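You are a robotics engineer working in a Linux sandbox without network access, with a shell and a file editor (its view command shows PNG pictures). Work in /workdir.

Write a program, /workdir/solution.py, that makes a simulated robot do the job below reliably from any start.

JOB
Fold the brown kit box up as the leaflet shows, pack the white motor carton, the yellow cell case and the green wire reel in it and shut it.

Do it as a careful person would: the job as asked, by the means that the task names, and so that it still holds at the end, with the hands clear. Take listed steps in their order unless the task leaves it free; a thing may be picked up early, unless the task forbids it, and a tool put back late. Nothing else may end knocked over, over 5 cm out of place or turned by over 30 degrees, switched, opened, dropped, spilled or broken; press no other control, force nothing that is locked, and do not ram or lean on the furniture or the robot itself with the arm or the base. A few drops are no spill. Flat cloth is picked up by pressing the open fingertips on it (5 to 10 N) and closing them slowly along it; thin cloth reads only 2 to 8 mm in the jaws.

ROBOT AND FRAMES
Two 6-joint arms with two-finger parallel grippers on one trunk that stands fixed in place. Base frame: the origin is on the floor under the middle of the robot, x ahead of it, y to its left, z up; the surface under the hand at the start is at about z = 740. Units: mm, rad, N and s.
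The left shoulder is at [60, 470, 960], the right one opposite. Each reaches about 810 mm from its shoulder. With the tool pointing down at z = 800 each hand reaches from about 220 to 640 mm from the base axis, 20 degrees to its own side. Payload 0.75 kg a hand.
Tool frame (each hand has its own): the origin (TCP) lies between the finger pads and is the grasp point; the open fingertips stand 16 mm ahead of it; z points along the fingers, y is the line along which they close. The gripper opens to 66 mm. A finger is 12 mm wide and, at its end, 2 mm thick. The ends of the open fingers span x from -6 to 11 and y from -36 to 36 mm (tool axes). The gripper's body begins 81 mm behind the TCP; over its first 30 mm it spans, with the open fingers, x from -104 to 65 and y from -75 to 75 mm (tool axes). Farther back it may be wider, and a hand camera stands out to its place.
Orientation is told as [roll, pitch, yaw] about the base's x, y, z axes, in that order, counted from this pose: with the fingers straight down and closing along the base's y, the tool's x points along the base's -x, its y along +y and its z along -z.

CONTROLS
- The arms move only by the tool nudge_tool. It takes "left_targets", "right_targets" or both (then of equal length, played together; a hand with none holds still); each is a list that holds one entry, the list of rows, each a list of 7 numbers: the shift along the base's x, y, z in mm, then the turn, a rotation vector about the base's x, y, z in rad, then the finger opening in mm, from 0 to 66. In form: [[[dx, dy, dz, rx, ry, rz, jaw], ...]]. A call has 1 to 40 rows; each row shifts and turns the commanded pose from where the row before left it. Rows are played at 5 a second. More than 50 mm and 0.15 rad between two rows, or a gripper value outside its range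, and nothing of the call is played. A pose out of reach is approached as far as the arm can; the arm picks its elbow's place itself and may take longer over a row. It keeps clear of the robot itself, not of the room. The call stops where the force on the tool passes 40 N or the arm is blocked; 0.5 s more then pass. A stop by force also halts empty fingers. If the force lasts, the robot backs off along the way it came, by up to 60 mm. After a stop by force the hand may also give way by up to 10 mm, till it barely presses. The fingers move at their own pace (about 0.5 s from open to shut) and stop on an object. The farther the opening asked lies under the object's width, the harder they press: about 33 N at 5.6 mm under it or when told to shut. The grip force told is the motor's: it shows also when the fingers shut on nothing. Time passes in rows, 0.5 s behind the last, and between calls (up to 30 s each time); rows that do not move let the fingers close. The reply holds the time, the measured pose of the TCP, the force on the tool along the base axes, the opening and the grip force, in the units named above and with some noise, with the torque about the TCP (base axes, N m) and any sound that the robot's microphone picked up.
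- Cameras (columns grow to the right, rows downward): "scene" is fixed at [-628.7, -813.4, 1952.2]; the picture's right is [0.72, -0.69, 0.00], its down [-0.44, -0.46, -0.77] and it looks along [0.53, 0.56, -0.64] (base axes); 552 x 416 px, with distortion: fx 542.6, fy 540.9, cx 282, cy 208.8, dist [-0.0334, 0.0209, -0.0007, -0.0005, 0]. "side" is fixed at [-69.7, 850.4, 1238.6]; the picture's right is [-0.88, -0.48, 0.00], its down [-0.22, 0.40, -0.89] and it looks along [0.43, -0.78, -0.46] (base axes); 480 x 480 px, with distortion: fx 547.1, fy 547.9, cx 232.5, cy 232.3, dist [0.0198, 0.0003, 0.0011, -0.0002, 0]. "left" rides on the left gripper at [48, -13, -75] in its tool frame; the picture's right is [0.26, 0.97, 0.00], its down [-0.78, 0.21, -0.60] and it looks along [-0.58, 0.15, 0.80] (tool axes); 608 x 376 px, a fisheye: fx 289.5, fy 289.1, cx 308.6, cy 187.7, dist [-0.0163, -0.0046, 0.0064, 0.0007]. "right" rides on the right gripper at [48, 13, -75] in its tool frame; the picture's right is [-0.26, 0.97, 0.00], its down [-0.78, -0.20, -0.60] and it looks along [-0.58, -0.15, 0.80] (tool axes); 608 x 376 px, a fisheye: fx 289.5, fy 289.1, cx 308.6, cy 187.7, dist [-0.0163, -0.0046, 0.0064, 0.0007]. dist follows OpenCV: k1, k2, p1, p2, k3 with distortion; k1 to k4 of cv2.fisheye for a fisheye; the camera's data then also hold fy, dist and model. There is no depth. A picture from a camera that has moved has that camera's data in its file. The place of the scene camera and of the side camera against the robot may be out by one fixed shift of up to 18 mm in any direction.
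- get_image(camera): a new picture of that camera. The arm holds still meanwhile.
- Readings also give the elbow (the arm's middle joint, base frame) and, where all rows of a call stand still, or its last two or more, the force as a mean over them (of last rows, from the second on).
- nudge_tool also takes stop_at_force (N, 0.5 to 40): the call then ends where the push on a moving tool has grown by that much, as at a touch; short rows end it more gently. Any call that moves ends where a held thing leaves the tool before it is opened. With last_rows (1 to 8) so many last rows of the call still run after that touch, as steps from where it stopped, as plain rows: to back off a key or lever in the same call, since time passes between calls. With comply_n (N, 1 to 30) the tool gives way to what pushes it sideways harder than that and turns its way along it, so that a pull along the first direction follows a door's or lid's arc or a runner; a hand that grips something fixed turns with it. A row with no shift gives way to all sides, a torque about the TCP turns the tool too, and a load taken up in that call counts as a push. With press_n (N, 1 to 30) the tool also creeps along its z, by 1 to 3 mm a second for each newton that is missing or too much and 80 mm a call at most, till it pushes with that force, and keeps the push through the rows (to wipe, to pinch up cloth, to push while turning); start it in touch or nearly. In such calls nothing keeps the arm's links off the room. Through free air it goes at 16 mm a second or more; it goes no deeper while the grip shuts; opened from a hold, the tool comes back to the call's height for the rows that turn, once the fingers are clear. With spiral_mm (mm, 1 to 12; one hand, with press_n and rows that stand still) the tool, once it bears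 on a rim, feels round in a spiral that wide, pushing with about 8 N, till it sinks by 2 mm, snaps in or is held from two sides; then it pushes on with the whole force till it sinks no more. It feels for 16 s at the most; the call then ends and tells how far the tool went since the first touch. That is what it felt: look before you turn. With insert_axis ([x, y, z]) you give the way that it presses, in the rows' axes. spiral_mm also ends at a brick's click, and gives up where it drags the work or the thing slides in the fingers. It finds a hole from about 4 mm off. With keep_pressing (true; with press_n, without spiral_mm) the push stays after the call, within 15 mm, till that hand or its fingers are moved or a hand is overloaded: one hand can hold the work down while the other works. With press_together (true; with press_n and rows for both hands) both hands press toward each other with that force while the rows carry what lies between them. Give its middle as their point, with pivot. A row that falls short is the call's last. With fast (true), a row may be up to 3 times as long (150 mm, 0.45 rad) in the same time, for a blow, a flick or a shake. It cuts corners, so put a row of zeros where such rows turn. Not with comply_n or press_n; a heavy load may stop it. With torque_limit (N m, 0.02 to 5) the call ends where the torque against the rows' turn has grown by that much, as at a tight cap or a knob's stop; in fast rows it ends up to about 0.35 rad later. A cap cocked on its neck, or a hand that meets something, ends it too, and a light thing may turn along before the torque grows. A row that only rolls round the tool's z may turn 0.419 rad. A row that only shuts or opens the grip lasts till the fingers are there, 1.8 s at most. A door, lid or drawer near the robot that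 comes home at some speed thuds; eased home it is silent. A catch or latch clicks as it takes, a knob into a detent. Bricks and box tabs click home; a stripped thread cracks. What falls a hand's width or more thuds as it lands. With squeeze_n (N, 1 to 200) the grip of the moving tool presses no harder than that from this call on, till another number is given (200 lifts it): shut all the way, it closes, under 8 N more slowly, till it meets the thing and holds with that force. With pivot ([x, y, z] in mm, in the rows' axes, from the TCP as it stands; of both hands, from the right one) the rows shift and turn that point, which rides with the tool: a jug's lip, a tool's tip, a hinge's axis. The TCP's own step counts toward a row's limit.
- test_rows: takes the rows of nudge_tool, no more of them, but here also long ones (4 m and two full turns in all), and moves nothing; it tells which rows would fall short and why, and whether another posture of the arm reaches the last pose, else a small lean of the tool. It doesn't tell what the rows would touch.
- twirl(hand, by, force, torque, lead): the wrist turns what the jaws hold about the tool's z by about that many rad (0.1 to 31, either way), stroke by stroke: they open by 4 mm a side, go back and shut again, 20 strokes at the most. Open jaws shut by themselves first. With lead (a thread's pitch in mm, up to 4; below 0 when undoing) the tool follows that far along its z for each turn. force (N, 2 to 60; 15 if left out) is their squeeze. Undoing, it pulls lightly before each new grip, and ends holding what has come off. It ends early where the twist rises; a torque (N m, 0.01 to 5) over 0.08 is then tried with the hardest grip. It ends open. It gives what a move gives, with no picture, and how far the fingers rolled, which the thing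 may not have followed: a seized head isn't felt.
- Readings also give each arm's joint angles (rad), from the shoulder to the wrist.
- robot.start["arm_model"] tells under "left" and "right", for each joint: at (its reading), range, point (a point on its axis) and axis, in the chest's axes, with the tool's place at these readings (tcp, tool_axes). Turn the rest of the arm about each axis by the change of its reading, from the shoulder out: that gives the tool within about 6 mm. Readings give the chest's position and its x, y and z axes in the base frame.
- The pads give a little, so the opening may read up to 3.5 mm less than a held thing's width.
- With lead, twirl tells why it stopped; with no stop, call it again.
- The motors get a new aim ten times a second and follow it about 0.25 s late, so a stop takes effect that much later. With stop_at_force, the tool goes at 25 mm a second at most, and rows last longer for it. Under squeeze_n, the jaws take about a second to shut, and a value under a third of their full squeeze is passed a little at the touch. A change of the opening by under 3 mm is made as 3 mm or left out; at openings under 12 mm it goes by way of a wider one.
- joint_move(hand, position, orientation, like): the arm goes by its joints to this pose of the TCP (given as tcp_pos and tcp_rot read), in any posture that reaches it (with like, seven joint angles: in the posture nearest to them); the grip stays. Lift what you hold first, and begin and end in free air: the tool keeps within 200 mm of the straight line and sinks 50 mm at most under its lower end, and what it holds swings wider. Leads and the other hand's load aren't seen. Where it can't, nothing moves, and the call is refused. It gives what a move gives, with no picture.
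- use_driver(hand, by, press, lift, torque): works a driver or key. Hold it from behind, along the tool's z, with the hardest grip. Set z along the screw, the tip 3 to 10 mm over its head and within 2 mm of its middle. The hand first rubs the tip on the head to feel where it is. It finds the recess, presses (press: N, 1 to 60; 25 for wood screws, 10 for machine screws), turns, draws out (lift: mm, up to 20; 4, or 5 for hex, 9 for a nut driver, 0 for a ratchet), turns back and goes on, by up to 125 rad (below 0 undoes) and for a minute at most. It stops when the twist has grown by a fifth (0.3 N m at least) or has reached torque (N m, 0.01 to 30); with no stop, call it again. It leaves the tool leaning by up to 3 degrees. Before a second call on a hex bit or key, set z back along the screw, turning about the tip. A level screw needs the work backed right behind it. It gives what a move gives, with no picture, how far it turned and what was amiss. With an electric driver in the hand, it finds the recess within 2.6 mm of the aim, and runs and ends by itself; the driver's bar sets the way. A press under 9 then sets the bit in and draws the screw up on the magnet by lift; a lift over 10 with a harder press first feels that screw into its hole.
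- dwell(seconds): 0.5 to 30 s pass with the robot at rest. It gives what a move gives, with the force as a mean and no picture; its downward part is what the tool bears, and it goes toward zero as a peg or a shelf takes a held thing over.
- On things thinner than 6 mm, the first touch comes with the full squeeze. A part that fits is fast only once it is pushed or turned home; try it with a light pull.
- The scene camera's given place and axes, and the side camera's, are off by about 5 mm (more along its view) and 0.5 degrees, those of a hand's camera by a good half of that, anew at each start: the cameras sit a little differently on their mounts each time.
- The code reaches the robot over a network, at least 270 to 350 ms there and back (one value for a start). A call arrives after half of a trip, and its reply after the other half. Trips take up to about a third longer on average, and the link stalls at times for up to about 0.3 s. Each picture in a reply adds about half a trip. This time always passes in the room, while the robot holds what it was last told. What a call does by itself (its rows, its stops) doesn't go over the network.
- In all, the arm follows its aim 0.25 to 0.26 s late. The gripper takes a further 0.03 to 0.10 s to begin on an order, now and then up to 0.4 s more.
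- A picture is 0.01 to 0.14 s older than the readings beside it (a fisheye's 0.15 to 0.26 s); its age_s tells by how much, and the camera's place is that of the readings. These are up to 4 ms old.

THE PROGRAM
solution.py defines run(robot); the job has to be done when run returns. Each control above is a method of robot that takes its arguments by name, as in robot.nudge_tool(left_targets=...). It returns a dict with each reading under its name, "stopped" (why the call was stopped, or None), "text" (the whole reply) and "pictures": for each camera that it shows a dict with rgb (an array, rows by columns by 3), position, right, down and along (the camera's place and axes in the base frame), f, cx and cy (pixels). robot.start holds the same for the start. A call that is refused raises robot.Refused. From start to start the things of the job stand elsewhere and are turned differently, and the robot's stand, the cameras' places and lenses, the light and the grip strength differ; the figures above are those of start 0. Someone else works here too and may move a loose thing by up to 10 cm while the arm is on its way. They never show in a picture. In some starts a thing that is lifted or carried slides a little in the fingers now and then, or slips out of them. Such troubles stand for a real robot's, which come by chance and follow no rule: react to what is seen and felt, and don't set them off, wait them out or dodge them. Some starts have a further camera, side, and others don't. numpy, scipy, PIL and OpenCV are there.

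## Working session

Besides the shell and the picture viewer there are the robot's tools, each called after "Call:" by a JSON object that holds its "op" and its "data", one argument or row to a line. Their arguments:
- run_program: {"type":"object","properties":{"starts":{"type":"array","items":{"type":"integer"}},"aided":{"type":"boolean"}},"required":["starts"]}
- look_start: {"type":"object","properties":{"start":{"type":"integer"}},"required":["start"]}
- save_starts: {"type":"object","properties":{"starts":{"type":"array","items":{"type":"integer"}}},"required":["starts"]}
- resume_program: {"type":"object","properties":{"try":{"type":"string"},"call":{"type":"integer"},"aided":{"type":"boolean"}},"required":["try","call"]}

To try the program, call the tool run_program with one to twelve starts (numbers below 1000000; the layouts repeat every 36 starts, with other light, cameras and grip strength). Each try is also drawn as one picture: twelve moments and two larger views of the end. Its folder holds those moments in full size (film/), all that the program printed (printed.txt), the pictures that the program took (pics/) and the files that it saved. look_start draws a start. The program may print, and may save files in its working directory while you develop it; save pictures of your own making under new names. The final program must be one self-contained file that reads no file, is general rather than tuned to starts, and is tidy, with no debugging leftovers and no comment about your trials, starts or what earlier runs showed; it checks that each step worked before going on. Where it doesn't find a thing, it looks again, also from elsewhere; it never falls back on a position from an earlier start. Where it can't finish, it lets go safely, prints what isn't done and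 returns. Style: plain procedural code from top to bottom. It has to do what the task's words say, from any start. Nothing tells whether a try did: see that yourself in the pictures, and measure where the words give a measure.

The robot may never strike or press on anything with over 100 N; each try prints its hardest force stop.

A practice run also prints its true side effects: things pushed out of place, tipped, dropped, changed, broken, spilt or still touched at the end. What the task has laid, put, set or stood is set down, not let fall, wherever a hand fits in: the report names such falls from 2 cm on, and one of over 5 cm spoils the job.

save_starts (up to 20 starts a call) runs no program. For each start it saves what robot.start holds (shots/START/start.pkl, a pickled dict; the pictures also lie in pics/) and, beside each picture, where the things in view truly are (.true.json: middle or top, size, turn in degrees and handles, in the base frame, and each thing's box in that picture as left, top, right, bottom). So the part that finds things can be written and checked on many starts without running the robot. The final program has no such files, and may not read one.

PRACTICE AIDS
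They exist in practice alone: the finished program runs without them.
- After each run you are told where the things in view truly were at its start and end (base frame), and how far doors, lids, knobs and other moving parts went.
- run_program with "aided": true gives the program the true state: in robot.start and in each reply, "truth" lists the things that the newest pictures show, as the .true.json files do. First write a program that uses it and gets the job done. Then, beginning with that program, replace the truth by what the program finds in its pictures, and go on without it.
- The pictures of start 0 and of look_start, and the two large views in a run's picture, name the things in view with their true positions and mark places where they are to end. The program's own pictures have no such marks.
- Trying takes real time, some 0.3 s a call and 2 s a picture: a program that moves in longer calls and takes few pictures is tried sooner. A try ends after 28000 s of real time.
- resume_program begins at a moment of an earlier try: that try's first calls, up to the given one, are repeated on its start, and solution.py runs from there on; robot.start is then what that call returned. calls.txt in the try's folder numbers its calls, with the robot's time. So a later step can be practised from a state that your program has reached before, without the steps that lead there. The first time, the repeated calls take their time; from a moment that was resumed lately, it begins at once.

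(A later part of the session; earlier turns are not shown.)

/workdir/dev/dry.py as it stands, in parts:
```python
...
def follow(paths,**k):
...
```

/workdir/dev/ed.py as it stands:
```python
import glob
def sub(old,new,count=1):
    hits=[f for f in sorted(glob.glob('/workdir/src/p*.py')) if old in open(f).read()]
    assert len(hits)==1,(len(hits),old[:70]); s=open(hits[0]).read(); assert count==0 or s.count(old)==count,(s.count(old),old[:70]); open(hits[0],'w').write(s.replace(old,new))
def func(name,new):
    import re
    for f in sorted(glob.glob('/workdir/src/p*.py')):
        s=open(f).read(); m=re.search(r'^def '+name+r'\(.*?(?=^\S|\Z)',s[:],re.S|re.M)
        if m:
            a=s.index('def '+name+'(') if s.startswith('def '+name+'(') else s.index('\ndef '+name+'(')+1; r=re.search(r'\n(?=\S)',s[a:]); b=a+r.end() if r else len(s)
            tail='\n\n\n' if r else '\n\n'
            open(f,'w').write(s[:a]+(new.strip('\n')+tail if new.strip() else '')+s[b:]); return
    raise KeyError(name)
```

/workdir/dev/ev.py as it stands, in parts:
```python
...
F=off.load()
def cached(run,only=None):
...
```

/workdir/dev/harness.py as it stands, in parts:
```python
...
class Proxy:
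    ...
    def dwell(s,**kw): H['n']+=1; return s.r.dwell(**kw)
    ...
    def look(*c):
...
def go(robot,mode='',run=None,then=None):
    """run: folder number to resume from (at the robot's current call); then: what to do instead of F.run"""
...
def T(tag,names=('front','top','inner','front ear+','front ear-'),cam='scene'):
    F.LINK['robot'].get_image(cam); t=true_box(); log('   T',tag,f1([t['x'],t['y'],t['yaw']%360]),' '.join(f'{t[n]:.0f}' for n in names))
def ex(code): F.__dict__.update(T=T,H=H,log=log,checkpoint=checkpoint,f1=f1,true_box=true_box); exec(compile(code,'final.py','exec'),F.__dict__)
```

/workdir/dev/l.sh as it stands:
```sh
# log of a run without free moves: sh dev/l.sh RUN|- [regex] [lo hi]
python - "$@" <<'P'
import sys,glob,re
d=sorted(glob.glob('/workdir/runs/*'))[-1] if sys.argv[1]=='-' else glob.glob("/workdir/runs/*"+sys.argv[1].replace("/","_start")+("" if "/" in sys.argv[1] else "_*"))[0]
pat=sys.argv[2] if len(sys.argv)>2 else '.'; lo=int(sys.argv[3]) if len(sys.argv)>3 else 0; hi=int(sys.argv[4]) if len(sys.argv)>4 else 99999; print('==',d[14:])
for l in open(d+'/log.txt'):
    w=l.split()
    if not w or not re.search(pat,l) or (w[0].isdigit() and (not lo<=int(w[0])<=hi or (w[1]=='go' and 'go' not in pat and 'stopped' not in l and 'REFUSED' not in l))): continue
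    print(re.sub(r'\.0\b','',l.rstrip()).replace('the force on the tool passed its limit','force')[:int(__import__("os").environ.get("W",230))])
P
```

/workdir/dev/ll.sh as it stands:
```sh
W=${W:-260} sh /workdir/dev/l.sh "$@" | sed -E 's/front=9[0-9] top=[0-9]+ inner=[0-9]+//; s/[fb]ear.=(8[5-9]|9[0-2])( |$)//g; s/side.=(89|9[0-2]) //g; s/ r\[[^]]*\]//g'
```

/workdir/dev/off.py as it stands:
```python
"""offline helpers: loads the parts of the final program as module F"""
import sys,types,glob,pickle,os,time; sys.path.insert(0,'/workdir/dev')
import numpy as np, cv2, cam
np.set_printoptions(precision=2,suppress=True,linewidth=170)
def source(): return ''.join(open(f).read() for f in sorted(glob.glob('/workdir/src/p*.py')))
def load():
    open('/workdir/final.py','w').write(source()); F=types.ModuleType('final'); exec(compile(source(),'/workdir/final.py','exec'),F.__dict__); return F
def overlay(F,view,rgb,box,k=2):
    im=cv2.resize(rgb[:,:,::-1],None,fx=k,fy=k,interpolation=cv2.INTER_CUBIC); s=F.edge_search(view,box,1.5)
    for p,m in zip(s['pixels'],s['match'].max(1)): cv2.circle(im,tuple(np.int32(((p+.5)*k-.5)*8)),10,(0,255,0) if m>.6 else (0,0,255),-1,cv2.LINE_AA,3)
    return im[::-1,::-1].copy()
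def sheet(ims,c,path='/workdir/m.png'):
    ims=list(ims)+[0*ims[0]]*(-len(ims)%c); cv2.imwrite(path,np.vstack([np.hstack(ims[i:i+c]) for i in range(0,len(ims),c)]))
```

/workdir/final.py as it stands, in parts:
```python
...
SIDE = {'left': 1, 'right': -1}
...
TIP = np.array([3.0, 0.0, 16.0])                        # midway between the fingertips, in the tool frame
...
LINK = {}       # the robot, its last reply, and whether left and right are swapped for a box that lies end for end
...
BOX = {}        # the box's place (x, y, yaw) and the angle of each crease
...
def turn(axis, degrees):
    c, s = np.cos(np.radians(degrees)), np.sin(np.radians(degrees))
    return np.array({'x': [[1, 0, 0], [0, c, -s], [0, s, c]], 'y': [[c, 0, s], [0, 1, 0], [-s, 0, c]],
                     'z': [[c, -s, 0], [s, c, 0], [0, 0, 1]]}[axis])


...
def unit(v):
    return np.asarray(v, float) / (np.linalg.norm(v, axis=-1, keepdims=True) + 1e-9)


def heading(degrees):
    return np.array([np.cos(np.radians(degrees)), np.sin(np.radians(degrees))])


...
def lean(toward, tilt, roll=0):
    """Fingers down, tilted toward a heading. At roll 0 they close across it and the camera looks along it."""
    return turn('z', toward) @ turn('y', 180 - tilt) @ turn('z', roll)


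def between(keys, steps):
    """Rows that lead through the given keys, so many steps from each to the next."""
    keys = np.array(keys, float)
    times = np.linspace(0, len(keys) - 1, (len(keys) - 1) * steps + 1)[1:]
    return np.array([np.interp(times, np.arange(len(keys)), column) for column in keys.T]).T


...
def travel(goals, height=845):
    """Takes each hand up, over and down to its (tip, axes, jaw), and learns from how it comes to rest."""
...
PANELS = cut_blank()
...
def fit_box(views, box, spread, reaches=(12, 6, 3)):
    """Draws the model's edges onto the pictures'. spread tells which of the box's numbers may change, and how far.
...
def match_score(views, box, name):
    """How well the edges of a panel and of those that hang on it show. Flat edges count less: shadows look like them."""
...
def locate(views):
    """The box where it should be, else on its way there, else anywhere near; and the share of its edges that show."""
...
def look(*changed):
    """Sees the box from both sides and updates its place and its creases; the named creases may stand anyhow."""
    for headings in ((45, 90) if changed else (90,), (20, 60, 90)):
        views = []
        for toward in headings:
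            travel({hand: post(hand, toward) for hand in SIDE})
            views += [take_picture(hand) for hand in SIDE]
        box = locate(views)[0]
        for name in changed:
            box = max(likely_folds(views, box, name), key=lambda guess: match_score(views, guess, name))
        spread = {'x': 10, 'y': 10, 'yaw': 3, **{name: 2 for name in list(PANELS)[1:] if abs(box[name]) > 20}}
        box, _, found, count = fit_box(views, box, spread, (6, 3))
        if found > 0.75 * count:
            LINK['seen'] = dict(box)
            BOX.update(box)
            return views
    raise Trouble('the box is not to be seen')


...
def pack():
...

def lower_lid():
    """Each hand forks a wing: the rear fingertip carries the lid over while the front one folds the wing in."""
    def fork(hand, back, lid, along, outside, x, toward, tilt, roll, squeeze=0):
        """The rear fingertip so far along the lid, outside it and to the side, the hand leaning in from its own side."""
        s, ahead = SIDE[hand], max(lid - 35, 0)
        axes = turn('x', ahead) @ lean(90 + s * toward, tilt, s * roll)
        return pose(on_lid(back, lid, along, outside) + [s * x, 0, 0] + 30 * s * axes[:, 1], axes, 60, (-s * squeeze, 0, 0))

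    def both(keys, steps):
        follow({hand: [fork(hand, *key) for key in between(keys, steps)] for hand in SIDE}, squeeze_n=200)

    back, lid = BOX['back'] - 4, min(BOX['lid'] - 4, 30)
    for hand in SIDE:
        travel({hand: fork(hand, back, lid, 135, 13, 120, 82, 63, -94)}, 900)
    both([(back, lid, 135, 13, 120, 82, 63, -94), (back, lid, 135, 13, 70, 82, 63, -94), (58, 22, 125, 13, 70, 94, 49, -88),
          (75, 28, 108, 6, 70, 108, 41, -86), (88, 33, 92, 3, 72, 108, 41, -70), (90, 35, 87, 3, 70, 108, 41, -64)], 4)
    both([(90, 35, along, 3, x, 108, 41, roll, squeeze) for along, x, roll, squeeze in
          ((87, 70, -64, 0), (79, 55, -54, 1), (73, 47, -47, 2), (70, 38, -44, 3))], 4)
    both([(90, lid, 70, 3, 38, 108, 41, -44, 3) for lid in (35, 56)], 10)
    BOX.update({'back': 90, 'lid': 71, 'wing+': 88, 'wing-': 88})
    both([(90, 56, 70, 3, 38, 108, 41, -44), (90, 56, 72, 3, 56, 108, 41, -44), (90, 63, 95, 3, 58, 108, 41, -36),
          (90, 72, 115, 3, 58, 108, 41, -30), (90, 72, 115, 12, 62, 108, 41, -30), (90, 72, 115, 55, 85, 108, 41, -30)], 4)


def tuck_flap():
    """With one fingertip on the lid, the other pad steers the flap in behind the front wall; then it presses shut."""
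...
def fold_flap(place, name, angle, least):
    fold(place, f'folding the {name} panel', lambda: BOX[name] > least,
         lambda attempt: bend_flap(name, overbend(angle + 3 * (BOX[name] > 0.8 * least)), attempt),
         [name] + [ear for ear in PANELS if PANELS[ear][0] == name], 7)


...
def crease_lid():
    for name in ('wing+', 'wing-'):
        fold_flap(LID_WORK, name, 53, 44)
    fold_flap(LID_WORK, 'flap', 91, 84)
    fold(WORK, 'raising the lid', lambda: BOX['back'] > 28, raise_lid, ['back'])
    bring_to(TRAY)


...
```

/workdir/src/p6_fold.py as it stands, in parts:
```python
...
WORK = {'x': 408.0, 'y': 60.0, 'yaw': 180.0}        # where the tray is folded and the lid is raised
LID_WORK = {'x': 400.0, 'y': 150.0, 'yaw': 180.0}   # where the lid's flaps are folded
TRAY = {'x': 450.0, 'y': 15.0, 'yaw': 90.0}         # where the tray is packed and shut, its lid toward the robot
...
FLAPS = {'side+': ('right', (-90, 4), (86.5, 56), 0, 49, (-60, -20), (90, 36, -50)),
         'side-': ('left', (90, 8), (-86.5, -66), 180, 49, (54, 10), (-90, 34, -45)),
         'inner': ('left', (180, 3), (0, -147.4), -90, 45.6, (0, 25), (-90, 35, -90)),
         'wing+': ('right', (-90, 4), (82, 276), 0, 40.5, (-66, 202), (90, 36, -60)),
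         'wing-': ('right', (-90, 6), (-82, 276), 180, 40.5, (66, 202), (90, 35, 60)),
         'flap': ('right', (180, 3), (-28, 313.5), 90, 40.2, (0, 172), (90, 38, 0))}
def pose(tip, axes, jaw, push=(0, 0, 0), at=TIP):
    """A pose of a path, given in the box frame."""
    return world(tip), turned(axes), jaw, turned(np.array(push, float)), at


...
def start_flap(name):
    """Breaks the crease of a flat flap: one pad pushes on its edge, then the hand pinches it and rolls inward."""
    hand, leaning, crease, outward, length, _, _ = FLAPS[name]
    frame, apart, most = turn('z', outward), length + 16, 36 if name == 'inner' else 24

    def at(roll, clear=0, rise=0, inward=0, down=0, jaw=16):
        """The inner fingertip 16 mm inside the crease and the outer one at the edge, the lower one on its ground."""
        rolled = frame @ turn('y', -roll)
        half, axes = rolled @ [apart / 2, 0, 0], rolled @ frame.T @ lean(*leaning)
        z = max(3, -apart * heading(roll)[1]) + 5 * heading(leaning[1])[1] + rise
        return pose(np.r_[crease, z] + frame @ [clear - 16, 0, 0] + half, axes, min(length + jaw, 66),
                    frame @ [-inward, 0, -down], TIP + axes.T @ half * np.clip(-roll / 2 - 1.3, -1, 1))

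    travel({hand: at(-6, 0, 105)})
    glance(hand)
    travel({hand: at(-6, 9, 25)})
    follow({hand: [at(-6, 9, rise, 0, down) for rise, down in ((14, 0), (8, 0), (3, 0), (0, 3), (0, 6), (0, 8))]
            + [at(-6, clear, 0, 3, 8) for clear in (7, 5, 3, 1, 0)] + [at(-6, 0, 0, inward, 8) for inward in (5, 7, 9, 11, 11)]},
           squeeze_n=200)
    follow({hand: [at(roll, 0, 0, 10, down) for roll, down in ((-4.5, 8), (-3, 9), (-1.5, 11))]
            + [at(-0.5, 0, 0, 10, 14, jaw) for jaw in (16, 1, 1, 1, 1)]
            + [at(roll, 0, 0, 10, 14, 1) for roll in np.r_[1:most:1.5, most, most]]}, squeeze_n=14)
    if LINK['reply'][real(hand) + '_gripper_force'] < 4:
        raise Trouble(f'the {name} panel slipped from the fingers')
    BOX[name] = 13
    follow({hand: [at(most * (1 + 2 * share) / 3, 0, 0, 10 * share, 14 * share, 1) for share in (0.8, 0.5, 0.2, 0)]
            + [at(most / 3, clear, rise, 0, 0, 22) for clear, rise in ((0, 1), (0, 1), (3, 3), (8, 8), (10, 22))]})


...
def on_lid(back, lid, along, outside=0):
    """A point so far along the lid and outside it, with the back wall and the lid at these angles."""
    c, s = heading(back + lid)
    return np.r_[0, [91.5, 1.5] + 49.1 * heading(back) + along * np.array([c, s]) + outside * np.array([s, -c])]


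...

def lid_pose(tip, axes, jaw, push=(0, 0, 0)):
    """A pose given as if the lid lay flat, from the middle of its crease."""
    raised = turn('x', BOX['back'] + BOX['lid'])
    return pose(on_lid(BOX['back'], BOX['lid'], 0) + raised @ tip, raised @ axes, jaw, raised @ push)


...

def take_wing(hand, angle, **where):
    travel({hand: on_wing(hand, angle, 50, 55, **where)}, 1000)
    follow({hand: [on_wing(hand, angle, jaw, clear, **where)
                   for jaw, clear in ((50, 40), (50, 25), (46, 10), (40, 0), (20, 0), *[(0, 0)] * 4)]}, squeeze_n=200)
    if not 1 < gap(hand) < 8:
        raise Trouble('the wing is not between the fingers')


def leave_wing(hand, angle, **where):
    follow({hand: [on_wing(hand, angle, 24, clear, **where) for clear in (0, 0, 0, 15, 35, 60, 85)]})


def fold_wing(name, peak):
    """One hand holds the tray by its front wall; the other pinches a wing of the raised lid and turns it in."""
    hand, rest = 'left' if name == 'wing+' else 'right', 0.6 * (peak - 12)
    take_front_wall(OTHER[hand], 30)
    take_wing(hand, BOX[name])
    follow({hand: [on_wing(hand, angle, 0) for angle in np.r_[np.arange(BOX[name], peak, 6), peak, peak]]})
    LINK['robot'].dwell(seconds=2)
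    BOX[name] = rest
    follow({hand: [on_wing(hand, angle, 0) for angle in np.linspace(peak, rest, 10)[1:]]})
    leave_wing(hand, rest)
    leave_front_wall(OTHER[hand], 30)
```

```bash
cd /workdir/dev; mkdir -p src_ctx13; cp ../src/*.py src_ctx13/; python - <<'E'
from ed import *
for n in ('lid_pose','on_wing','take_wing','leave_wing','fold_wing'): func(n,'')
sub("LID_WORK = {'x': 400.0, 'y': 150.0","LID_WORK = {'x': 400.0, 'y': 168.0")
sub("'wing+': ('right', (-90, 4), (82, 276), 0, 40.5, (-66, 202), (90, 36, -60))","'wing+': ('right', (-90, 6), (82, 278), 0, 40.5, (-66, 233), (90, 45, -55))")
sub("'wing-': ('right', (-90, 6), (-82, 276), 180, 40.5, (66, 202), (90, 35, 60))","'wing-': ('right', (-90, 6), (-82, 278), 180, 40.5, (62, 233), (90, 30, 98))")
sub("""    hand, leaning, crease, outward, length, _, _ = FLAPS[name]
    frame, apart, most = turn('z', outward), length + 16, 36 if name == 'inner' else 24
""","""    hand, leaning, crease, outward, length, held, _ = FLAPS[name]
    frame, apart, most = turn('z', outward), length + 16, 36 if name == 'inner' else 24
    to_holder = unit(np.r_[held - length * heading(outward) - crease, 0])
""")
sub("frame @ [-inward, 0, -down], TIP + axes.T @ half * np.clip","inward * to_holder - [0, 0, down], TIP + axes.T @ half * np.clip")
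sub("fold_flap(LID_WORK, name, 53, 44)","fold_flap(LID_WORK, name, 74, 66)")
sub("""        spread = {'x': 10, 'y': 10, 'yaw': 3, **{name: 2 for name in list(PANELS)[1:] if abs(box[name]) > 20}}
""","""        creases = [name for name in list(PANELS)[1:] if abs(box[name] - BOX[name]) > 0 or name in changed]
        spread = {'x': 10, 'y': 10, 'yaw': 3, **{name: 2 for name in creases if abs(box[name]) > 20}}
""")
func('lower_lid','''
def lower_lid():
    """Each hand forks a wing: the rear fingertip carries the lid over while the front one folds the wing in."""
    def fork(hand, back, lid, along, outside, x, toward, tilt, roll, squeeze=0):
        """The rear fingertip so far along the lid, outside it and to the side, the hand leaning in from its own side."""
        s = SIDE[hand]
        axes = turn('x', max(lid, 27) - 35) @ lean(90 + s * toward, tilt, s * roll)
        return pose(on_lid(back, lid, along, outside) + [s * x, 0, 0] + 30 * s * axes[:, 1], axes, 60, (-s * squeeze, 0, 0))

    def both(keys, steps):
        follow({hand: [fork(hand, *key) for key in between(keys, steps)] for hand in SIDE}, squeeze_n=200)

    back, lid = BOX['back'] - 4, min(BOX['lid'] - 4, 30)
    for hand in SIDE:
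        travel({hand: fork(hand, back, lid, 135, 13, 120, 82, 63, -94)}, 900)
    both([(back, lid, 135, 13, 120, 82, 63, -94), (back, lid, 135, 13, 70, 82, 63, -94), (58, 22, 125, 13, 70, 94, 49, -88),
          (75, 25, 108, 6, 68, 108, 41, -86), (86, 26, 94, 3, 64, 108, 41, -72), (90, 27, 90, 3, 58, 108, 41, -68)], 4)
    both([(90, 27, 90, 3, x, 108, 41, -68, squeeze) for x, squeeze in ((58, 0), (46, 1), (34, 3))], 4)
    both([(90, lid, 90, 3, 34, 108, 41, -68, 3) for lid in (27, 56)], 12)
    BOX.update({'back': 90, 'lid': 71, 'wing+': 88, 'wing-': 88})
    both([(90, 56, 90, 3, 34, 108, 41, -68), (90, 56, 90, 3, 50, 108, 41, -66), (90, 63, 102, 3, 54, 108, 41, -52),
          (90, 72, 115, 3, 54, 108, 41, -42), (90, 72, 115, 12, 62, 108, 41, -42), (90, 72, 115, 55, 85, 108, 41, -42)], 4)
''')
E
tail -5 ../src/p6_fold.py; python dry.py 2>&1 | tail -20
```

```text
        path.append(on_front_wall('left', 20))
    follow({'left': path + path[-1:]})
    leave_front_wall('left', 20)


start_flap 892 ['aim hands 19 d405 wrist']
bend_flap 934 ['aim hands 19 d405 rail']
bend_flap 941 ['aim hands 20 d405 rail']
raise_lid 1058 ['aim hands 20 rail f-']
ok 198 calls 511
```

```bash
cd /workdir; cat > solution.py <<'E'
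import sys; sys.path.insert(0,'/workdir/dev')
import harness
def run(robot): harness.go(robot,'',('087',217),lambda: harness.ex('''
crease_lid(); pack()
N=('back','lid','wing+','wing-','flap')
T('',N)
H['split']=3
lower_lid()
H['split']=0
look('back'); T('',N)
H['split']=4
tuck_flap()
H['split']=0
look('back')
for i in range(3): LINK['robot'].dwell(seconds=20); T('',N)
'''))
E
```

```text
(no output)
```

Call:
{"op": "resume_program", "data": {
  "try": "087_start3",
  "call": 217,
  "aided": true
}}

```text
start 3: the program ran to its end; ended at 1208 s after 213 calls; force stops 0; side effects: none; picture: runs/092_start3/film.png
truly, at the start (base frame, mm): brown kit box middle [480.0, 70.0, 741.0], turned 148.0 degrees; white motor carton middle [461.0, 416.0, 755.0], turned -14.0 degrees; brown kit box inside top [479.0, 69.0, 743.0], turned 148.0 degrees; yellow cell case middle [417.0, -436.0, 751.0], turned -123.0 degrees; green wire reel middle [447.0, 294.0, 754.0], turned 146.0 degrees; brown kit box right lid wing middle [272.0, -72.0, 741.0], turned to 0.0 degrees (shut 90.0, open 0.0); brown kit box right back ear middle [324.0, 31.0, 741.0], turned to 0.0 degrees (shut 90.0, open 0.0); brown kit box lid middle [359.0, -123.0, 741.0], turned to -0.0 degrees (shut 90.0, open 0.0); brown kit box back wall middle [418.0, -29.0, 741.0], turned to -0.0 degrees (shut 90.0, open 0.0); brown kit box right front ear middle [448.0, 228.0, 741.0], turned to -0.0 degrees (shut 90.0, open 0.0); brown kit box right side middle [386.0, 129.0, 741.0], turned to 0.0 degrees (shut 90.0, open 0.0); brown kit box lid flap middle [303.0, -213.0, 741.0], turned to 0.0 degrees (shut 90.0, open 0.0); brown kit box left lid wing middle [443.0, -179.0, 741.0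], turned to 0.0 degrees (shut 90.0, open 0.0); brown kit box left back ear middle [513.0, -87.0, 741.0], turned to 0.0 degrees (shut 90.0, open 0.0); brown kit box front wall middle [542.0, 169.0, 741.0], turned to -0.0 degrees (shut 90.0, open 0.0); brown kit box wall top middle [556.0, 192.0, 741.0], turned to -0.0 degrees (shut 90.0, open 0.0)
truly, at the end (base frame, mm): brown kit box middle [468.0, 15.0, 741.0], turned 89.0 degrees; white motor carton middle [497.0, 46.0, 758.0], turned -1.0 degrees; brown kit box inside top [467.0, 15.0, 743.0], turned 89.0 degrees; yellow cell case middle [490.0, -19.0, 754.0], turned 177.0 degrees; green wire reel middle [425.0, 14.0, 757.0], turned -170.0 degrees; brown kit box left lid wing middle [465.0, -68.0, 771.0], turned to 88.1 degrees (shut 90.0, open 0.0); brown kit box right lid wing middle [468.0, 97.0, 771.0], turned to 88.0 degrees (shut 90.0, open 0.0); brown kit box left side middle [467.0, -71.0, 766.0], turned to 91.3 degrees (shut 90.0, open 0.0); brown kit box right side middle [470.0, 101.0, 766.0], turned to 90.7 degrees (shut 90.0, open 0.0); brown kit box right back ear middle [381.0, 75.0, 766.0], turned to 89.8 degrees (shut 90.0, open 0.0); brown kit box left back ear middle [379.0, -42.0, 765.0], turned to 89.8 degrees (shut 90.0, open 0.0); brown kit box left front ear middle [556.0, -43.0, 765.0], turned to 89.6 degrees (shut 90.0, open 0.0); brown kit box lid middle [464.0, 15.0, 790.0], turned to 90.2 degrees (shut 90.0, open 0.0); brown kit box right front ear middle [558.0, 70.0, 766.0], turned to 89.6 degrees (shut 90.0, open 0.0); brown kit box back wall middle [377.0, 16.0, 766.0], turned to 90.3 degrees (shut 90.0, open 0.0); brown kit box wall top middle [557.0, 13.0, 791.0], turned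 to 76.8 degrees (shut 90.0, open 0.0)
truly, parts that move: brown kit box right lid wing turns from 90 (shut) to 0 (open) degrees: 0 at the start, 0 to 131.9 on the way, 88 at the end; brown kit box right back ear turns from 90 (shut) to 0 (open) degrees: 0 at the start, -77.5 to 154.6 on the way, 89.8 at the end; brown kit box lid turns from 90 (shut) to 0 (open) degrees: -0 at the start, -1 to 90.2 on the way, 90.2 at the end; brown kit box back wall turns from 90 (shut) to 0 (open) degrees: -0 at the start, -1.6 to 90.5 on the way, 90.3 at the end; brown kit box right front ear turns from 90 (shut) to 0 (open) degrees: -0 at the start, -77.5 to 154.1 on the way, 89.6 at the end; brown kit box right side turns from 90 (shut) to 0 (open) degrees: 0 at the start, -0.4 to 160.6 on the way, 90.7 at the end; brown kit box lid flap turns from 90 (shut) to 0 (open) degrees: 0 at the start, 0 to 172 on the way, 99.4 at the end; brown kit box left lid wing turns from 90 (shut) to 0 (open) degrees: 0 at the start, 0 to 139.4 on the way, 88.1 at the end
```

```bash
cd /workdir; W=190 sh dev/ll.sh 092/3 "start_flap|LOOK|  T |row|lower_lid|tuck|TROUBLE" | cut -c1-200; cat runs/092_start3/printed.txt
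```

```text
== 092_start3
224 LOOK () [409.2 171.5 180.7] err [-6 -3.9 -0.4] front=90/89 top=91/84 inner=92/95 side+=91/91 fear+=86/90 bear+=87/88 side-=92/92 fear-=89/90 bear-=88/88
230 start_flap:889 r [88.5 280.7 0.8] d[-5.6 2.7 -2.7] F[9 0 -2] g58.7
231 start_flap:892 r [90.3 281.1 12.3] d[-1.5 3.1 -2.8] F[17 7 15] g45.6
232 start_flap:898 r [103.3 277.9 32] d[-0.7 -0.1 2.5] F[-6 -6 -4] g62.9
243 LOOK ('wing+',) [408.2 172.1 182] err [-6.2 -4.1 -0.5] front=90/89 top=91/84 inner=92/95 side+=91/91 fear+=86/90 bear+=87/88 wing+=73/75 side-=92/92 fear-=89/90 bear-=88/88
249 start_flap:889 r [-93.8 279.9 1.9] d[0.3 1.9 -1.6] F[-18 1 9] g58.9
250 start_flap:892 r [-94.1 279.8 12.3] d[-2.3 1.8 -2.8] F[-19 -1 8] g45.2
251 start_flap:898 r [-104.7 279.8 26.2] d[-0.7 1.8 -3.3] F[2 -0 -4] g62.4
262 LOOK ('wing-',) [407.7 171.8 181.6] err [-6 -4.2 -0.3] front=90/90 top=91/84 inner=92/95 side+=91/91 fear+=86/90 bear+=87/88 wing+=73/74 side-=92/92 fear-=89/90 bear-=88/88 wing-=78/1?
268 start_flap:889 r [-25.5 322 2.7] d[2.5 -3.5 -0.5] F[2 16 5] g59.1
269 start_flap:892 r [-26.4 321.5 12.4] d[1.6 -1.6 -2.3] F[4 21 18] g49.3
270 start_flap:898 r [-28 334.1 30.5] d[0 -1.3 1.3] F[-5 -5 -4] g62.6
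282 LOOK ('flap',) [407.6 172.3 181.6] err [-6.1 -3.7 -0.3] front=90/90 top=91/84 inner=92/95 flap=97/100 side+=91/91 fear+=86/90 bear+=87/88 wing+=73/74 side-=92/91 fear-=89/90 bear-=88/88 
289 LOOK () [418.7 62.7 180.4] err [-6.3 -3.7 -0.2] front=90/90 top=91/82 inner=92/97 flap=97/100 side+=91/91? fear+=86/90 bear+=87/88 wing+=73/74 side-=92/91? fear-=89/90 bear-=88/88? wing-
303 LOOK ('back',) [421.1 62.1 181.4] err [-6 -4.6 -0.2] front=90/90 top=91/79 inner=92/100 back=37/38 lid=16/16 flap=97/100 side+=91/91 fear+=86/90 bear+=87/88 wing+=73/74 side-=92/91? fear
310 LOOK () [460.9 18.8 90.6] err [-9.2 -4 -0.1] front=90/90? top=91/77 inner=92/100? back=37/38? lid=16/15 flap=97/100 side+=91/91 fear+=86/90 bear+=87/88 wing+=73/74 side-=92/91 fear-=89/9
321 LOOK () [460.9 18.8 90.6] err [-9.1 -4.1 -0.1] front=90/90? top=91/77 inner=92/102? back=37/38? lid=16/15 flap=97/100 side+=91/91 fear+=86/90 bear+=87/88 wing+=73/74 side-=92/91 
334 LOOK () [460.9 18.8 90.6] err [-9.4 -4.5 -0.1] front=90/90? top=91/77 inner=92/102? back=37/36? lid=16/15 flap=97/99 side+=91/91 fear+=86/90 bear+=87/88 wing+=73/74 side-=92/91 fear-=89/
347 LOOK () [460.9 18.8 90.6] err [-9.3 -3.5 0] front=90/90? top=91/77 inner=92/102? back=37/36? lid=16/15 flap=97/99 side+=91/91 fear+=86/90 bear+=87/88 wing+=73/74 side-=92/91 fear-=89/90 
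   T  [460.9 18.8 90.6] 36 15 74 79 99
354 lower_lid:1229 l [96.5 235.2 86.9] d[15.1 188.6 -27.7] F[4 4 4] g60.1 | r [-94 233.4 89.9] d[-12.6 186.8 -24.7] F[-5 4 3] g59.6
      row 3 [460.6 18.8 90.6]  back=36 lid=15 flap=99 wing+=74 wing-=79
356 lower_lid:1229 l [83.2 192.6 122.3] d[1.8 146 7.6] F[2 1 -7] g59.9 | r [-83 190.7 128.2] d[-1.6 144.1 13.5] F[-0 2 -6] g59.6
      row 6 [460.3 18.8 90.5]  back=49 lid=17 flap=99 wing+=74 wing-=79
358 lower_lid:1229 l [87.8 135.6 137.7] d[6.4 89 23.1] F[6 4 1] g60.1 | r [-88.6 132.6 144.6] d[-7.1 85.9 30] F[-5 3 2] g59.6
      row 9 [460.1 18.5 90.8]  back=63 lid=23 flap=99 wing+=74 wing-=79
360 lower_lid:1229 l [89.3 94.9 131.4] d[7.8 48.3 16.8] F[5 4 2] g60.1 | r [-88.7 93.3 137.1] d[-7.3 46.7 22.5] F[-6 5 3] g59.6
      row 12 [460.3 18.3 90.8]  back=74 lid=26 flap=99 wing+=74 wing-=79
362 lower_lid:1229 l [88.1 66.5 120.3] d[6.6 19.9 5.6] F[3 6 3] g60.1 | r [-87.8 65.5 124.3] d[-6.3 18.9 9.7] F[-5 5 3] g59.6
      row 15 [460.2 18.5 90.9]  back=84 lid=26 flap=99 wing+=74 wing-=79
364 lower_lid:1229 l [84.6 52.1 113.7] d[3.1 5.5 -1] F[3 6 3] g60.1 | r [-84 51.1 118.5] d[-2.6 4.5 3.9] F[-5 7 4] g59.6
      row 18 [460.2 18.4 90.8]  back=88 lid=28 flap=99 wing+=74 wing-=79
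366 lower_lid:1229 l [82.2 46.8 110.7] d[0.8 0.2 -3.9] F[4 6 3] g60.1 | r [-80.3 45.6 115.6] d[1.1 -1.1 0.9] F[-4 6 3] g59.6
      row 20 [460.1 18.4 90.8]  back=90 lid=28 flap=99 wing+=74 wing-=79
368 lower_lid:1231 l [73.4 47.8 110.5] d[15.9 1.2 -4.2] F[5 5 3] g60.1 | r [-71.4 45.4 117] d[-13.9 -1.3 2.3] F[-6 6 2] g59.6
      row 3 [460.2 18.4 90.9]  back=90 lid=28 flap=99 wing+=74 wing-=79
370 lower_lid:1231 l [64.1 48.1 110] d[6.7 1.5 -4.7] F[6 5 2] g60.3 | r [-62.1 45.5 116.2] d[-4.6 -1.1 1.5] F[-6 6 3] g59.6
      row 6 [460.3 18.4 90.8]  back=90 lid=29 flap=99 wing+=80 wing-=83
372 lower_lid:1231 l [59.1 48.1 110.3] d[1.6 1.5 -4.4] F[9 5 3] g60.5 | r [-56.3 45.5 116.7] d[1.2 -1.1 2] F[-9 5 4] g60.1
      row 8 [460.1 18.3 90.8]  back=90 lid=28 flap=99 wing+=90 wing-=98
374 lower_lid:1232 l [57.5 42.1 106.1] d[0 20.9 21.2] F[7 6 2] g60.6 | r [-55.9 39.3 110.7] d[1.5 18.1 25.8] F[-8 6 1] g59.9
      row 3 [460.2 18.3 90.8]  back=90 lid=34 flap=99 wing+=95 wing-=101
376 lower_lid:1232 l [57.4 34.3 99.7] d[0 13.1 14.9] F[6 7 2] g60.5 | r [-56.3 31 104.4] d[1.1 9.8 19.5] F[-8 7 3] g59.9
      row 6 [460.2 17.8 90.7]  back=90 lid=41 flap=99 wing+=94 wing-=101
378 lower_lid:1232 l [56.6 29.6 92.3] d[-0.8 8.5 7.4] F[7 8 4] g60.5 | r [-57.7 24.8 96.5] d[-0.3 3.6 11.6] F[-9 7 1] g59.9
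      row 9 [460.2 17.2 90.7]  back=90 lid=48 flap=99 wing+=94 wing-=99
380 lower_lid:1232 l [56.3 24.5 84.6] d[-1.2 3.4 -0.3] F[7 9 2] g60.6 | r [-59 19.2 87.8] d[-1.5 -1.9 3] F[-8 9 1] g60.1
      row 12 [460.5 16.9 90.7]  back=90 lid=55 flap=99 wing+=94 wing-=98
382 lower_lid:1234 l [70.8 23.5 83.3] d[-35.5 29.6 -34.7] F[-5 -7 -3] g60.1 | r [-71.3 19.8 88.6] d[35 25.9 -29.3] F[7 -9 -4] g59.6
      row 3 [460.9 17.6 90.3]  back=90 lid=55 flap=99 wing+=89 wing-=90
384 lower_lid:1234 l [76.5 13 82.1] d[-29.8 19.2 -35.9] F[4 10 3] g60.2 | r [-76.5 7.3 86.9] d[29.8 13.5 -31.1] F[-5 11 1] g59.6
      row 6 [461 17.6 90.2]  back=90 lid=58 flap=99 wing+=89 wing-=90
386 lower_lid:1234 l [79 -4.7 77.1] d[-27.3 1.5 -40.9] F[5 11 3] g60.2 | r [-78.6 -8.2 81.6] d[27.7 -2 -36.4] F[-5 11 1] g59.6
      row 9 [462 18.1 90]  back=90 lid=64 flap=99 wing+=89 wing-=90
388 lower_lid:1234 l [76.9 -20.7 69.2] d[-29.4 -14.5 -48.8] F[4 12 4] g60.3 | r [-78.5 -23.8 72.3] d[27.8 -17.6 -45.6] F[-6 13 1] g59.6
      row 12 [462.8 18.5 89.6]  back=90 lid=70 flap=99 wing+=89 wing-=90
390 lower_lid:1234 l [84.4 -17.1 73.8] d[-21.9 -10.9 -44.2] F[-5 -11 -4] g60.1 | r [-84.5 -20.7 77.4] d[21.8 -14.6 -40.6] F[6 -12 -3] g59.6
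      row 15 [462.7 18.4 89.6]  back=90 lid=71 flap=99 wing+=89 wing-=90
392 lower_lid:1234 l [98.8 -12.9 96.1] d[-7.5 -6.8 -21.9] F[-5 -9 -5] g60.1 | r [-99 -14.2 100] d[7.3 -8.1 -18] F[6 -11 -2] g59.6
      row 18 [462.7 18.4 89.6]  back=90 lid=71 flap=99 wing+=89 wing-=90
394 lower_lid:1234 l [108.9 -5.6 116.3] d[2.6 0.6 -1.7] F[-4 -11 -3] g60.1 | r [-110 -7.2 121.5] d[-3.7 -1.1 3.5] F[7 -11 -4] g59.6
      row 20 [462.7 18.4 89.6]  back=90 lid=71 flap=99 wing+=89 wing-=90
401 LOOK ('back',) [462.6 18.3 89.6] err [-6.5 -3.8 -0.1] front=90/90? top=91/77? inner=92/102? back=90/90 lid=72/71 flap=97/99 side+=91/91 fear+=86/90 bear+=87/90 wing+=88/89 side-=92/91 fe
   T  [462.6 18.3 89.6] 90 71 89 90 99
404 tuck_flap:1247 l [44.1 -55 93.7] d[2.1 -1 38.3] F[-5 -12 -4] g65.9
      row 4 [462.9 18.3 89.7]  back=90 lid=71 flap=99 wing+=89 wing-=90
406 tuck_flap:1247 l [43.8 -41 90.6] d[1.8 13 35.2] F[-6 -12 -3] g65.9
      row 8 [462.8 18.3 89.8]  back=90 lid=71 flap=103 wing+=89 wing-=90
408 tuck_flap:1247 l [44 -41.1 82] d[2 12.9 26.6] F[6 9 5] g65.9
      row 12 [462.8 18.3 89.8]  back=90 lid=75 flap=106 wing+=89 wing-=90
410 tuck_flap:1247 l [43.1 -44.4 78.9] d[1.1 9.6 23.5] F[8 11 8] g66
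      row 16 [463.3 17.4 89.6]  back=90 lid=76 flap=106 wing+=89 wing-=89
412 tuck_flap:1247 l [42.3 -46.4 74] d[0.3 7.6 18.6] F[7 12 11] g66
      row 20 [464.1 16.1 89.4]  back=90 lid=79 flap=107 wing+=88 wing-=89
414 tuck_flap:1247 l [41.5 -53.2 54.9] d[-0.5 0.8 -0.5] F[5 10 6] g65.8
      row 24 [467.4 14.2 89.6]  back=90 lid=90 flap=100 wing+=88 wing-=88
416 tuck_flap:1247 l [41.6 -54 53.3] d[-0.4 -0 -2.1] F[-1 2 10] g65.7
      row 28 [467.8 14.3 89.1]  back=90 lid=90 flap=99 wing+=88 wing-=88
418 tuck_flap:1252 l [43.1 -56.2 124] d[1.1 -2.2 -1.4] F[-0 1 -5] g65.9
424 LOOK ('back',) [468.3 14.6 89] err [-7.4 -4.5 0.1] front=90/90? top=91/77 inner=92/102? back=90/90 lid=95/90 flap=97/99? side+=91/91 fear+=86/90 bear+=87/90 wing+=88/88 side-=92/91 fear-
   T  [468.3 14.6 89] 90 90 88 88 99
   T  [468.3 14.6 89] 90 90 88 88 99
   T  [468.3 14.6 89] 90 90 88 88 99
```

View /workdir/runs/092_start3/film.png

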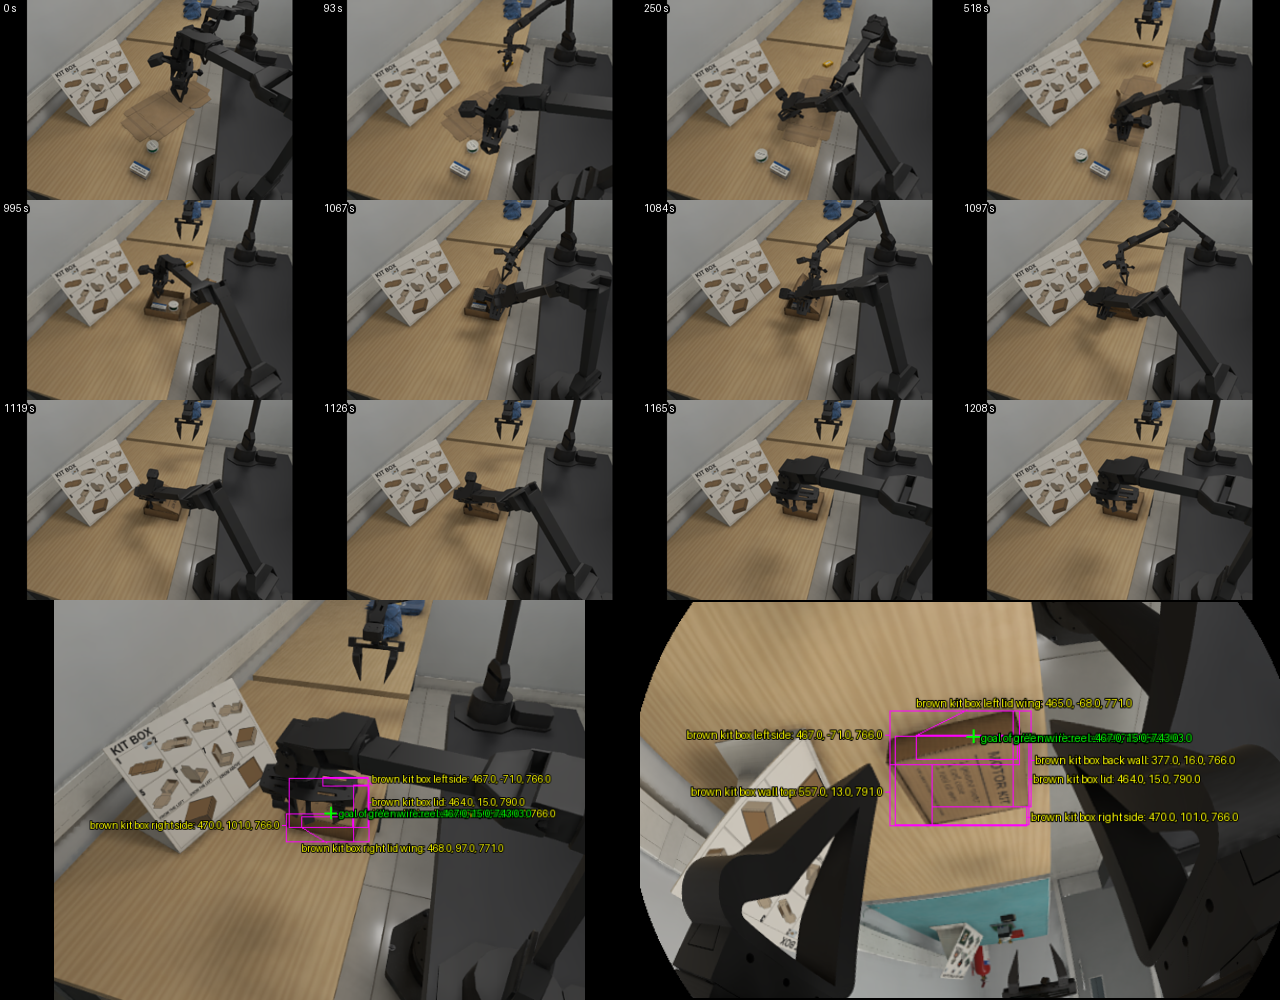

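```bash
cd /workdir; tail -1 runs/092_start3/log.txt; cat dev/cache.py dev/ev.py dev/ev.sh; ls runs | tail -12; du -sh runs; df -h /workdir | tail -1
```

```text
wall 433 t 1141.2
"""caches the looks of runs as compact pickles: (look record, raw pictures, arm states)"""
from looks import *
import os
os.makedirs('/workdir/cache',exist_ok=True)
for run in sys.argv[1:]:
    out=[]
    for x,V in iter_looks(run):
        out.append((x,F.LINK['mirror'],[dict(hand=v['hand'],rgb=v['rgb'],eye=v['eye'],axes=v['axes'],q=v['q'],dist=v['dist'],focal=v['focal'],centre=v['centre'],table=F.ARM[v['hand']]['table'],clear=v['clear']>0,cal=F.ARM[v['hand']]['calibration']) for v in V]))
    pickle.dump(out,open(f'/workdir/cache/{run}.pkl','wb')); print(run,len(out))
import off,pickle,sys,time
import numpy as np, cv2
F=off.load()
def cached(run,only=None):
    for x,m,raw in pickle.load(open(f'/workdir/cache/{run}.pkl','rb')):
        if only and x['n'] not in only: continue
        F.LINK['mirror']=m; flip=np.diag([1,m,1]); V=[]
        for r in raw:
            h=r['hand']; F.ARM[h]=dict(q=r['q'],calibration=r['cal'],table=r['table'],brightest=np.where(cv2.dilate(np.uint8(r['clear']),np.ones((9,9)))>0,0,-9.).astype('f4'))
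            eye,ax=F.camera_pose(h,r['q'],np.zeros(12)); ax=flip@ax
            v=F.make_view(h,dict(rgb=r['rgb'],position=flip@eye,right=ax[:,0],down=ax[:,1],along=ax[:,2],dist=r['dist'],f=r['focal'][0],fy=r['focal'][1],cx=r['centre'][0],cy=r['centre'][1])); v['rgb']=r['rgb']; V.append(v)
        yield x,V
if __name__=='__main__':
  for run in sys.argv[1:]:
    for x,V in cached(run):
        if not x['changed']: continue
        b=dict(x['before']); a=x['after']; t=x['true']; o=x['off'] if x['off'] is not None else np.zeros(2); b.update(x=t['x']+o[0],y=t['y']+o[1],yaw=t['yaw']); b=F.fit_box(V,b,{'x':3,'y':3,'yaw':1},(4,3))[0]; n=x['changed'][0]
        A=np.arange(-48 if 'ear' in n else 0,97,3.); S=np.array([F.match_score(V,{**b,n:g},n) for g in A]); k=S.argmax(); far=np.abs(A-A[k])>15; j=np.where(far,S,-999).argmax()
        print(run,x['n'],n,f"true {t[n]:.0f}{'' if n in x.get('fresh',[n]) else '?'} exp {x['before'][n]:.0f} -> {A[k]:.0f}  next {A[j]:.0f} by {S[k]-S[j]:.1f}")
python ev.py "$@" | grep -v " front true" | sed 's/_start/\//g; s/ true / /; s/ exp [-0-9]*//; s/  next / \//' | awk '{printf "%s | ", $0; if (NR%4==0) print ""}'
083_start14
084_start8
085_start8
086_start8
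087_start1
087_start2
087_start3
088_start3
089_start3
090_start3
091_start3
092_start3
2.4G	runs
/dev/vda        252G  4.2G   77G   6% /
```

```bash
cd /workdir/dev; cat looks.py; for r in 087_start1 087_start2 087_start3 088_start3 089_start3 090_start3 091_start3 092_start3; do echo $r; grep "LOOK ('back'" ../runs/$r/log.txt | sed -E 's/front=.*inner=[^ ]*//; s/side.=[^ ]*//g; s/[fb]ear.=[^ ]*//g' | cut -c1-150; done
```

```text
"""offline: the looks of earlier runs. iter_looks(run) yields (look record, views)"""
import off,pickle,glob,sys
import numpy as np, cv2
F=off.load()
def iter_looks(run,only=None):
    rec=pickle.load(open(glob.glob(f'/workdir/runs/{run}/rec.pkl')[0],'rb')); m=None; V=[]
    marks=[x for x in rec if x['kind']=='mark']; resumed=rec[0]['kind']=='mark'
    for i,x in enumerate(rec):
        if x['kind']=='pic' and x['cam']!='scene':
            st=x['st']
            if st['mirror']!=m:
                m=F.LINK['mirror']=st['mirror']; br={h:(marks[0]['bright'][h] if resumed else -9) for h in F.SIDE}; tb={}
            h=F.real(x['cam'])
            if np.ndim(br[h]) and x['n']>60 and only and not any(y['kind']=='look' and y['n'] in only and 0<=y['n']-x['n']<=2 for y in rec[i:i+4]): continue
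            for g in F.SIDE: F.ARM[g]=dict(st['ARM'][g],brightest=br[g]); F.ARM[g].update(tb.get(g,{}))
            p=dict(x['pic']); p['rgb']=cv2.imdecode(p['rgb'],1); v=F.make_view(h,p); br[h]=F.ARM[h]['brightest']; tb[h]={'table':F.ARM[h]['table']}; v.update(n=x['n'],items=x['items'],rgb=p['rgb'],true=x['box']); V=V[-5:]+[v]
        if x['kind']=='look' and (not only or x['n'] in only):
            x['off']=V[-1].get('off') or [y for y in rec[:i] if 'st' in y][-1]['st'].get('off')
            yield x,[v for v in V if v['n']>=x['n']-(4 if x['changed'] and run>'087' else 1)]
if __name__=='__main__':
    for run in sys.argv[1:]:
        rec=pickle.load(open(glob.glob(f'/workdir/runs/{run}/rec.pkl')[0],'rb'))
        for x in rec:
            if x['kind']=='look':
                a,t=x['after'],x['true']; bad=[f"{n}:{a[n]:.0f}/{t[n]:.0f}({x['before'][n]:.0f})" for n in list(F.PANELS)[1:] if abs(a[n]-t[n])>7 and n in x.get('fresh',[n])]
                print(run,x['n'],x['changed'][:1],f"{a['x']-t['x']:.0f} {a['y']-t['y']:.0f} {F.wrapped(a['yaw']-t['yaw']):.1f}",' '.join(bad))
087_start1
298 LOOK ('back',) [412.0 61.5 181.3] err [0.7 -8.6 -1.1]  back=40/38 lid=15/17 flap=94/95    wing+=49/48    wing-=54/54
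379 LOOK ('back',) [454.7 17.9 90.0] err [-0.9 -6.6 -0.8]  back=96/47 lid=82/38 flap=94/95    wing+=88/25    wing-=87/28
388 LOOK ('back',) [454.9 17.9 90.1] err [-2.1 -6.7 -0.6]  back=53/47 lid=-9/38 flap=100/95    wing+=84/25    wing-=87/28
394 LOOK ('back',) [454.9 17.9 90.1] err [-0.9 -6.4 -0.6]  back=95/47 lid=84/38 flap=100/95    wing+=72/25    wing-=90/28
403 LOOK ('back',) [455.0 17.9 90.0] err [-1.2 -6.7 -0.6]  back=95/47 lid=83/38 flap=101/95    wing+=71/25    wing-=89/28
087_start2
348 LOOK ('back',) [410.4 61.9 182.1] err [-0.2 -7.2 -1.0]  back=40/38 lid=15/17 flap=91/91    wing+=49/47    wing-=53/54
406 LOOK ('back',) [460.7 17.6 89.8] err [-2.1 -5.9 -0.6]  back=97/47 lid=82/37 flap=91/91    wing+=88/27    wing-=87/28
415 LOOK ('back',) [460.7 17.6 89.8] err [-2.1 -5.8 -0.6]  back=97/47 lid=81/37 flap=91/91    wing+=88/27    wing-=89/28
424 LOOK ('back',) [462.2 17.2 89.1] err [-2.2 -5.9 -0.8]  back=96/47 lid=83/37 flap=91/91    wing+=88/27    wing-=88/28
433 LOOK ('back',) [462.5 17.0 89.0] err [-2.0 -5.9 -0.7]  back=95/46 lid=83/37 flap=91/91    wing+=88/27    wing-=87/28
087_start3
296 LOOK ('back',) [419.7 65.1 181.1] err [-5.9 -5.6 -0.4]  back=38/38 lid=17/17 flap=95/96    wing+=47/49    wing-=53/54
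354 LOOK ('back',) [466.0 18.3 92.0] err [-7.2 -3.9 -0.2]  back=96/48 lid=82/40 flap=95/97    wing+=88/21    wing-=88/19
363 LOOK ('back',) [466.0 18.3 92.0] err [-7.1 -4.0 0.0]  back=94/48 lid=85/40 flap=95/97    wing+=88/21    wing-=89/19
372 LOOK ('back',) [466.3 18.3 91.8] err [-6.8 -4.0 -0.3]  back=95/48 lid=84/40 flap=95/97    wing+=88/21    wing-=89/19
381 LOOK ('back',) [466.3 18.3 91.8] err [-7.7 -3.9 -0.4]  back=96/48 lid=83/40 flap=95/97    wing+=87/21    wing-=89/19
088_start3
089_start3
384 LOOK ('back',) [533.6 12.5 90.9] err [-7.8 -4.1 0.1]  back=41/42 lid=19/19 flap=92/96    wing+=101/45    wing-=68/69
393 LOOK ('back',) [540.6 11.8 88.9] err [-8.0 -4.0 0.1]  back=35/33 lid=14/16 flap=95/96    wing+=44/45    wing-=67/69
090_start3
091_start3
380 LOOK ('back',) [525.3 -8.0 94.3] err [-12.7 -3.8 -0.3]  back=87/50 lid=91/43 flap=95/96    wing+=88/21    wing-=88/26
389 LOOK ('back',) [525.9 -8.0 94.1] err [-6.0 -3.8 0.0]  back=50/50 lid=43/43 flap=96/96    wing+=21/22    wing-=25/26
092_start3
303 LOOK ('back',) [421.1 62.1 181.4] err [-6.0 -4.6 -0.2]  back=37/38 lid=16/16 flap=97/100    wing+=73/74    wing-=78/79
401 LOOK ('back',) [462.6 18.3 89.6] err [-6.5 -3.8 -0.1]  back=90/90 lid=72/71 flap=97/99    wing+=88/89    wing-=88/90
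424 LOOK ('back',) [468.3 14.6 89.0] err [-7.4 -4.5 0.1]  back=90/90 lid=95/90 flap=97/99?    wing+=88/88    wing-=88/88
```

```bash
cd /workdir/dev; (python cache.py 089_start3 091_start3 092_start3 >/dev/null &) ; ls ../cache; cat > evb.py <<'E'
from ev import *
for run in sys.argv[1:]:
    for x,V in cached(run):
        if x['changed'][:1]!=('back',): continue
        b=dict(x['before']); t=x['true']; b.update({n:t[n] for n in ('flap',)}); F.BOX.clear(); F.BOX.update(b); F.LINK['seen']=x['seen']; 
        if b['wing+']>80: b.update({'wing+':74,'wing-':74})
        t0=time.time(); box,sh=F.locate(V); box.update({k:b[k] for k in('wing+','wing-')}); t1=time.time(); G=F.likely_folds(V,box,'back'); S=[F.match_score(V,g,'back') for g in G]; o=np.argsort(S)[::-1]; g=G[o[0]]
        alt=[i for i in o if abs(G[i]['back']-g['back'])+abs(G[i]['lid']-g['lid'])>12][0]; d=lambda g:'%.0f %.0f %.0f %.0f'%tuple(g[n] for n in('back','lid','wing+','wing-'))
        print(run,x['n'],'true',d(t),'| got',d(g),'%.1f | next'%S[o[0]],d(G[alt]),'%.1f'%S[alt],'| share %.2f'%sh,'t %.0f %.0f'%(t1-t0,time.time()-t1))
E
python - <<'E'
from ed import *
func('likely_folds','''
def likely_folds(views, box, name):
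    """The ways in which a crease may stand; the front wall's three creases go together, as do back wall, lid and wings."""
    if name == 'front':
        names = 'front', 'top', 'inner'
        keys = [(0, 0, 0), (0, 1, 15), (15, 15, 40), (44, 52, 58), (52, 38, 78)] + [(90, 86, 94)] * (box[name] > 80)
    elif name == 'back':
        names = 'back', 'lid', 'wing+', 'wing-'
        keys = [(*key, *wings) for key in ((0, 0), (18, 8), (37, 17), (45, 28), (48, 40), (65, 42))
                for wings in ((box['wing+'], box['wing-']), (25, 25))] + [(90, lid, 88, 88) for lid in (56, 71, 80, 90)]
    else:
        return [{**box, name: angle} for angle in np.arange(-48.0 if 'ear' in name else 0.0, 97, 3)]
    return [fit_box(views, {**box, **dict(zip(names, key))}, dict.fromkeys(names, 4), (10, 6, 3))[0] for key in keys]
''')
E
sleep 45; python evb.py 087_start1 087_start2 > /tmp/a1.txt & python evb.py 087_start3 089_start3 091_start3 092_start3; wait; cat /tmp/a1.txt
```

```text
059_start14.pkl
061_start5.pkl
067_start8.pkl
077_start14.pkl
077_start8.pkl
083_start14.pklTraceback (most recent call last):
  File "/workdir/dev/evb.py", line 3, in <module>
    for x,V in cached(run):
               ~~~~~~^^^^^
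  File "/workdir/dev/ev.py", line 5, in cached
    for x,m,raw in pickle.load(open(f'/workdir/cache/{run}.pkl','rb')):
                               ~~~~^^^^^^^^^^^^^^^^^^^^^^^^^^^^^^^^^^
FileNotFoundError: [Errno 2] No such file or directory: '/workdir/cache/087_start3.pkl'
Traceback (most recent call last):
  File "/workdir/dev/evb.py", line 3, in <module>
    for x,V in cached(run):
               ~~~~~~^^^^^
  File "/workdir/dev/ev.py", line 5, in cached
    for x,m,raw in pickle.load(open(f'/workdir/cache/{run}.pkl','rb')):
                               ~~~~^^^^^^^^^^^^^^^^^^^^^^^^^^^^^^^^^^
FileNotFoundError: [Errno 2] No such file or directory: '/workdir/cache/087_start1.pkl'
```

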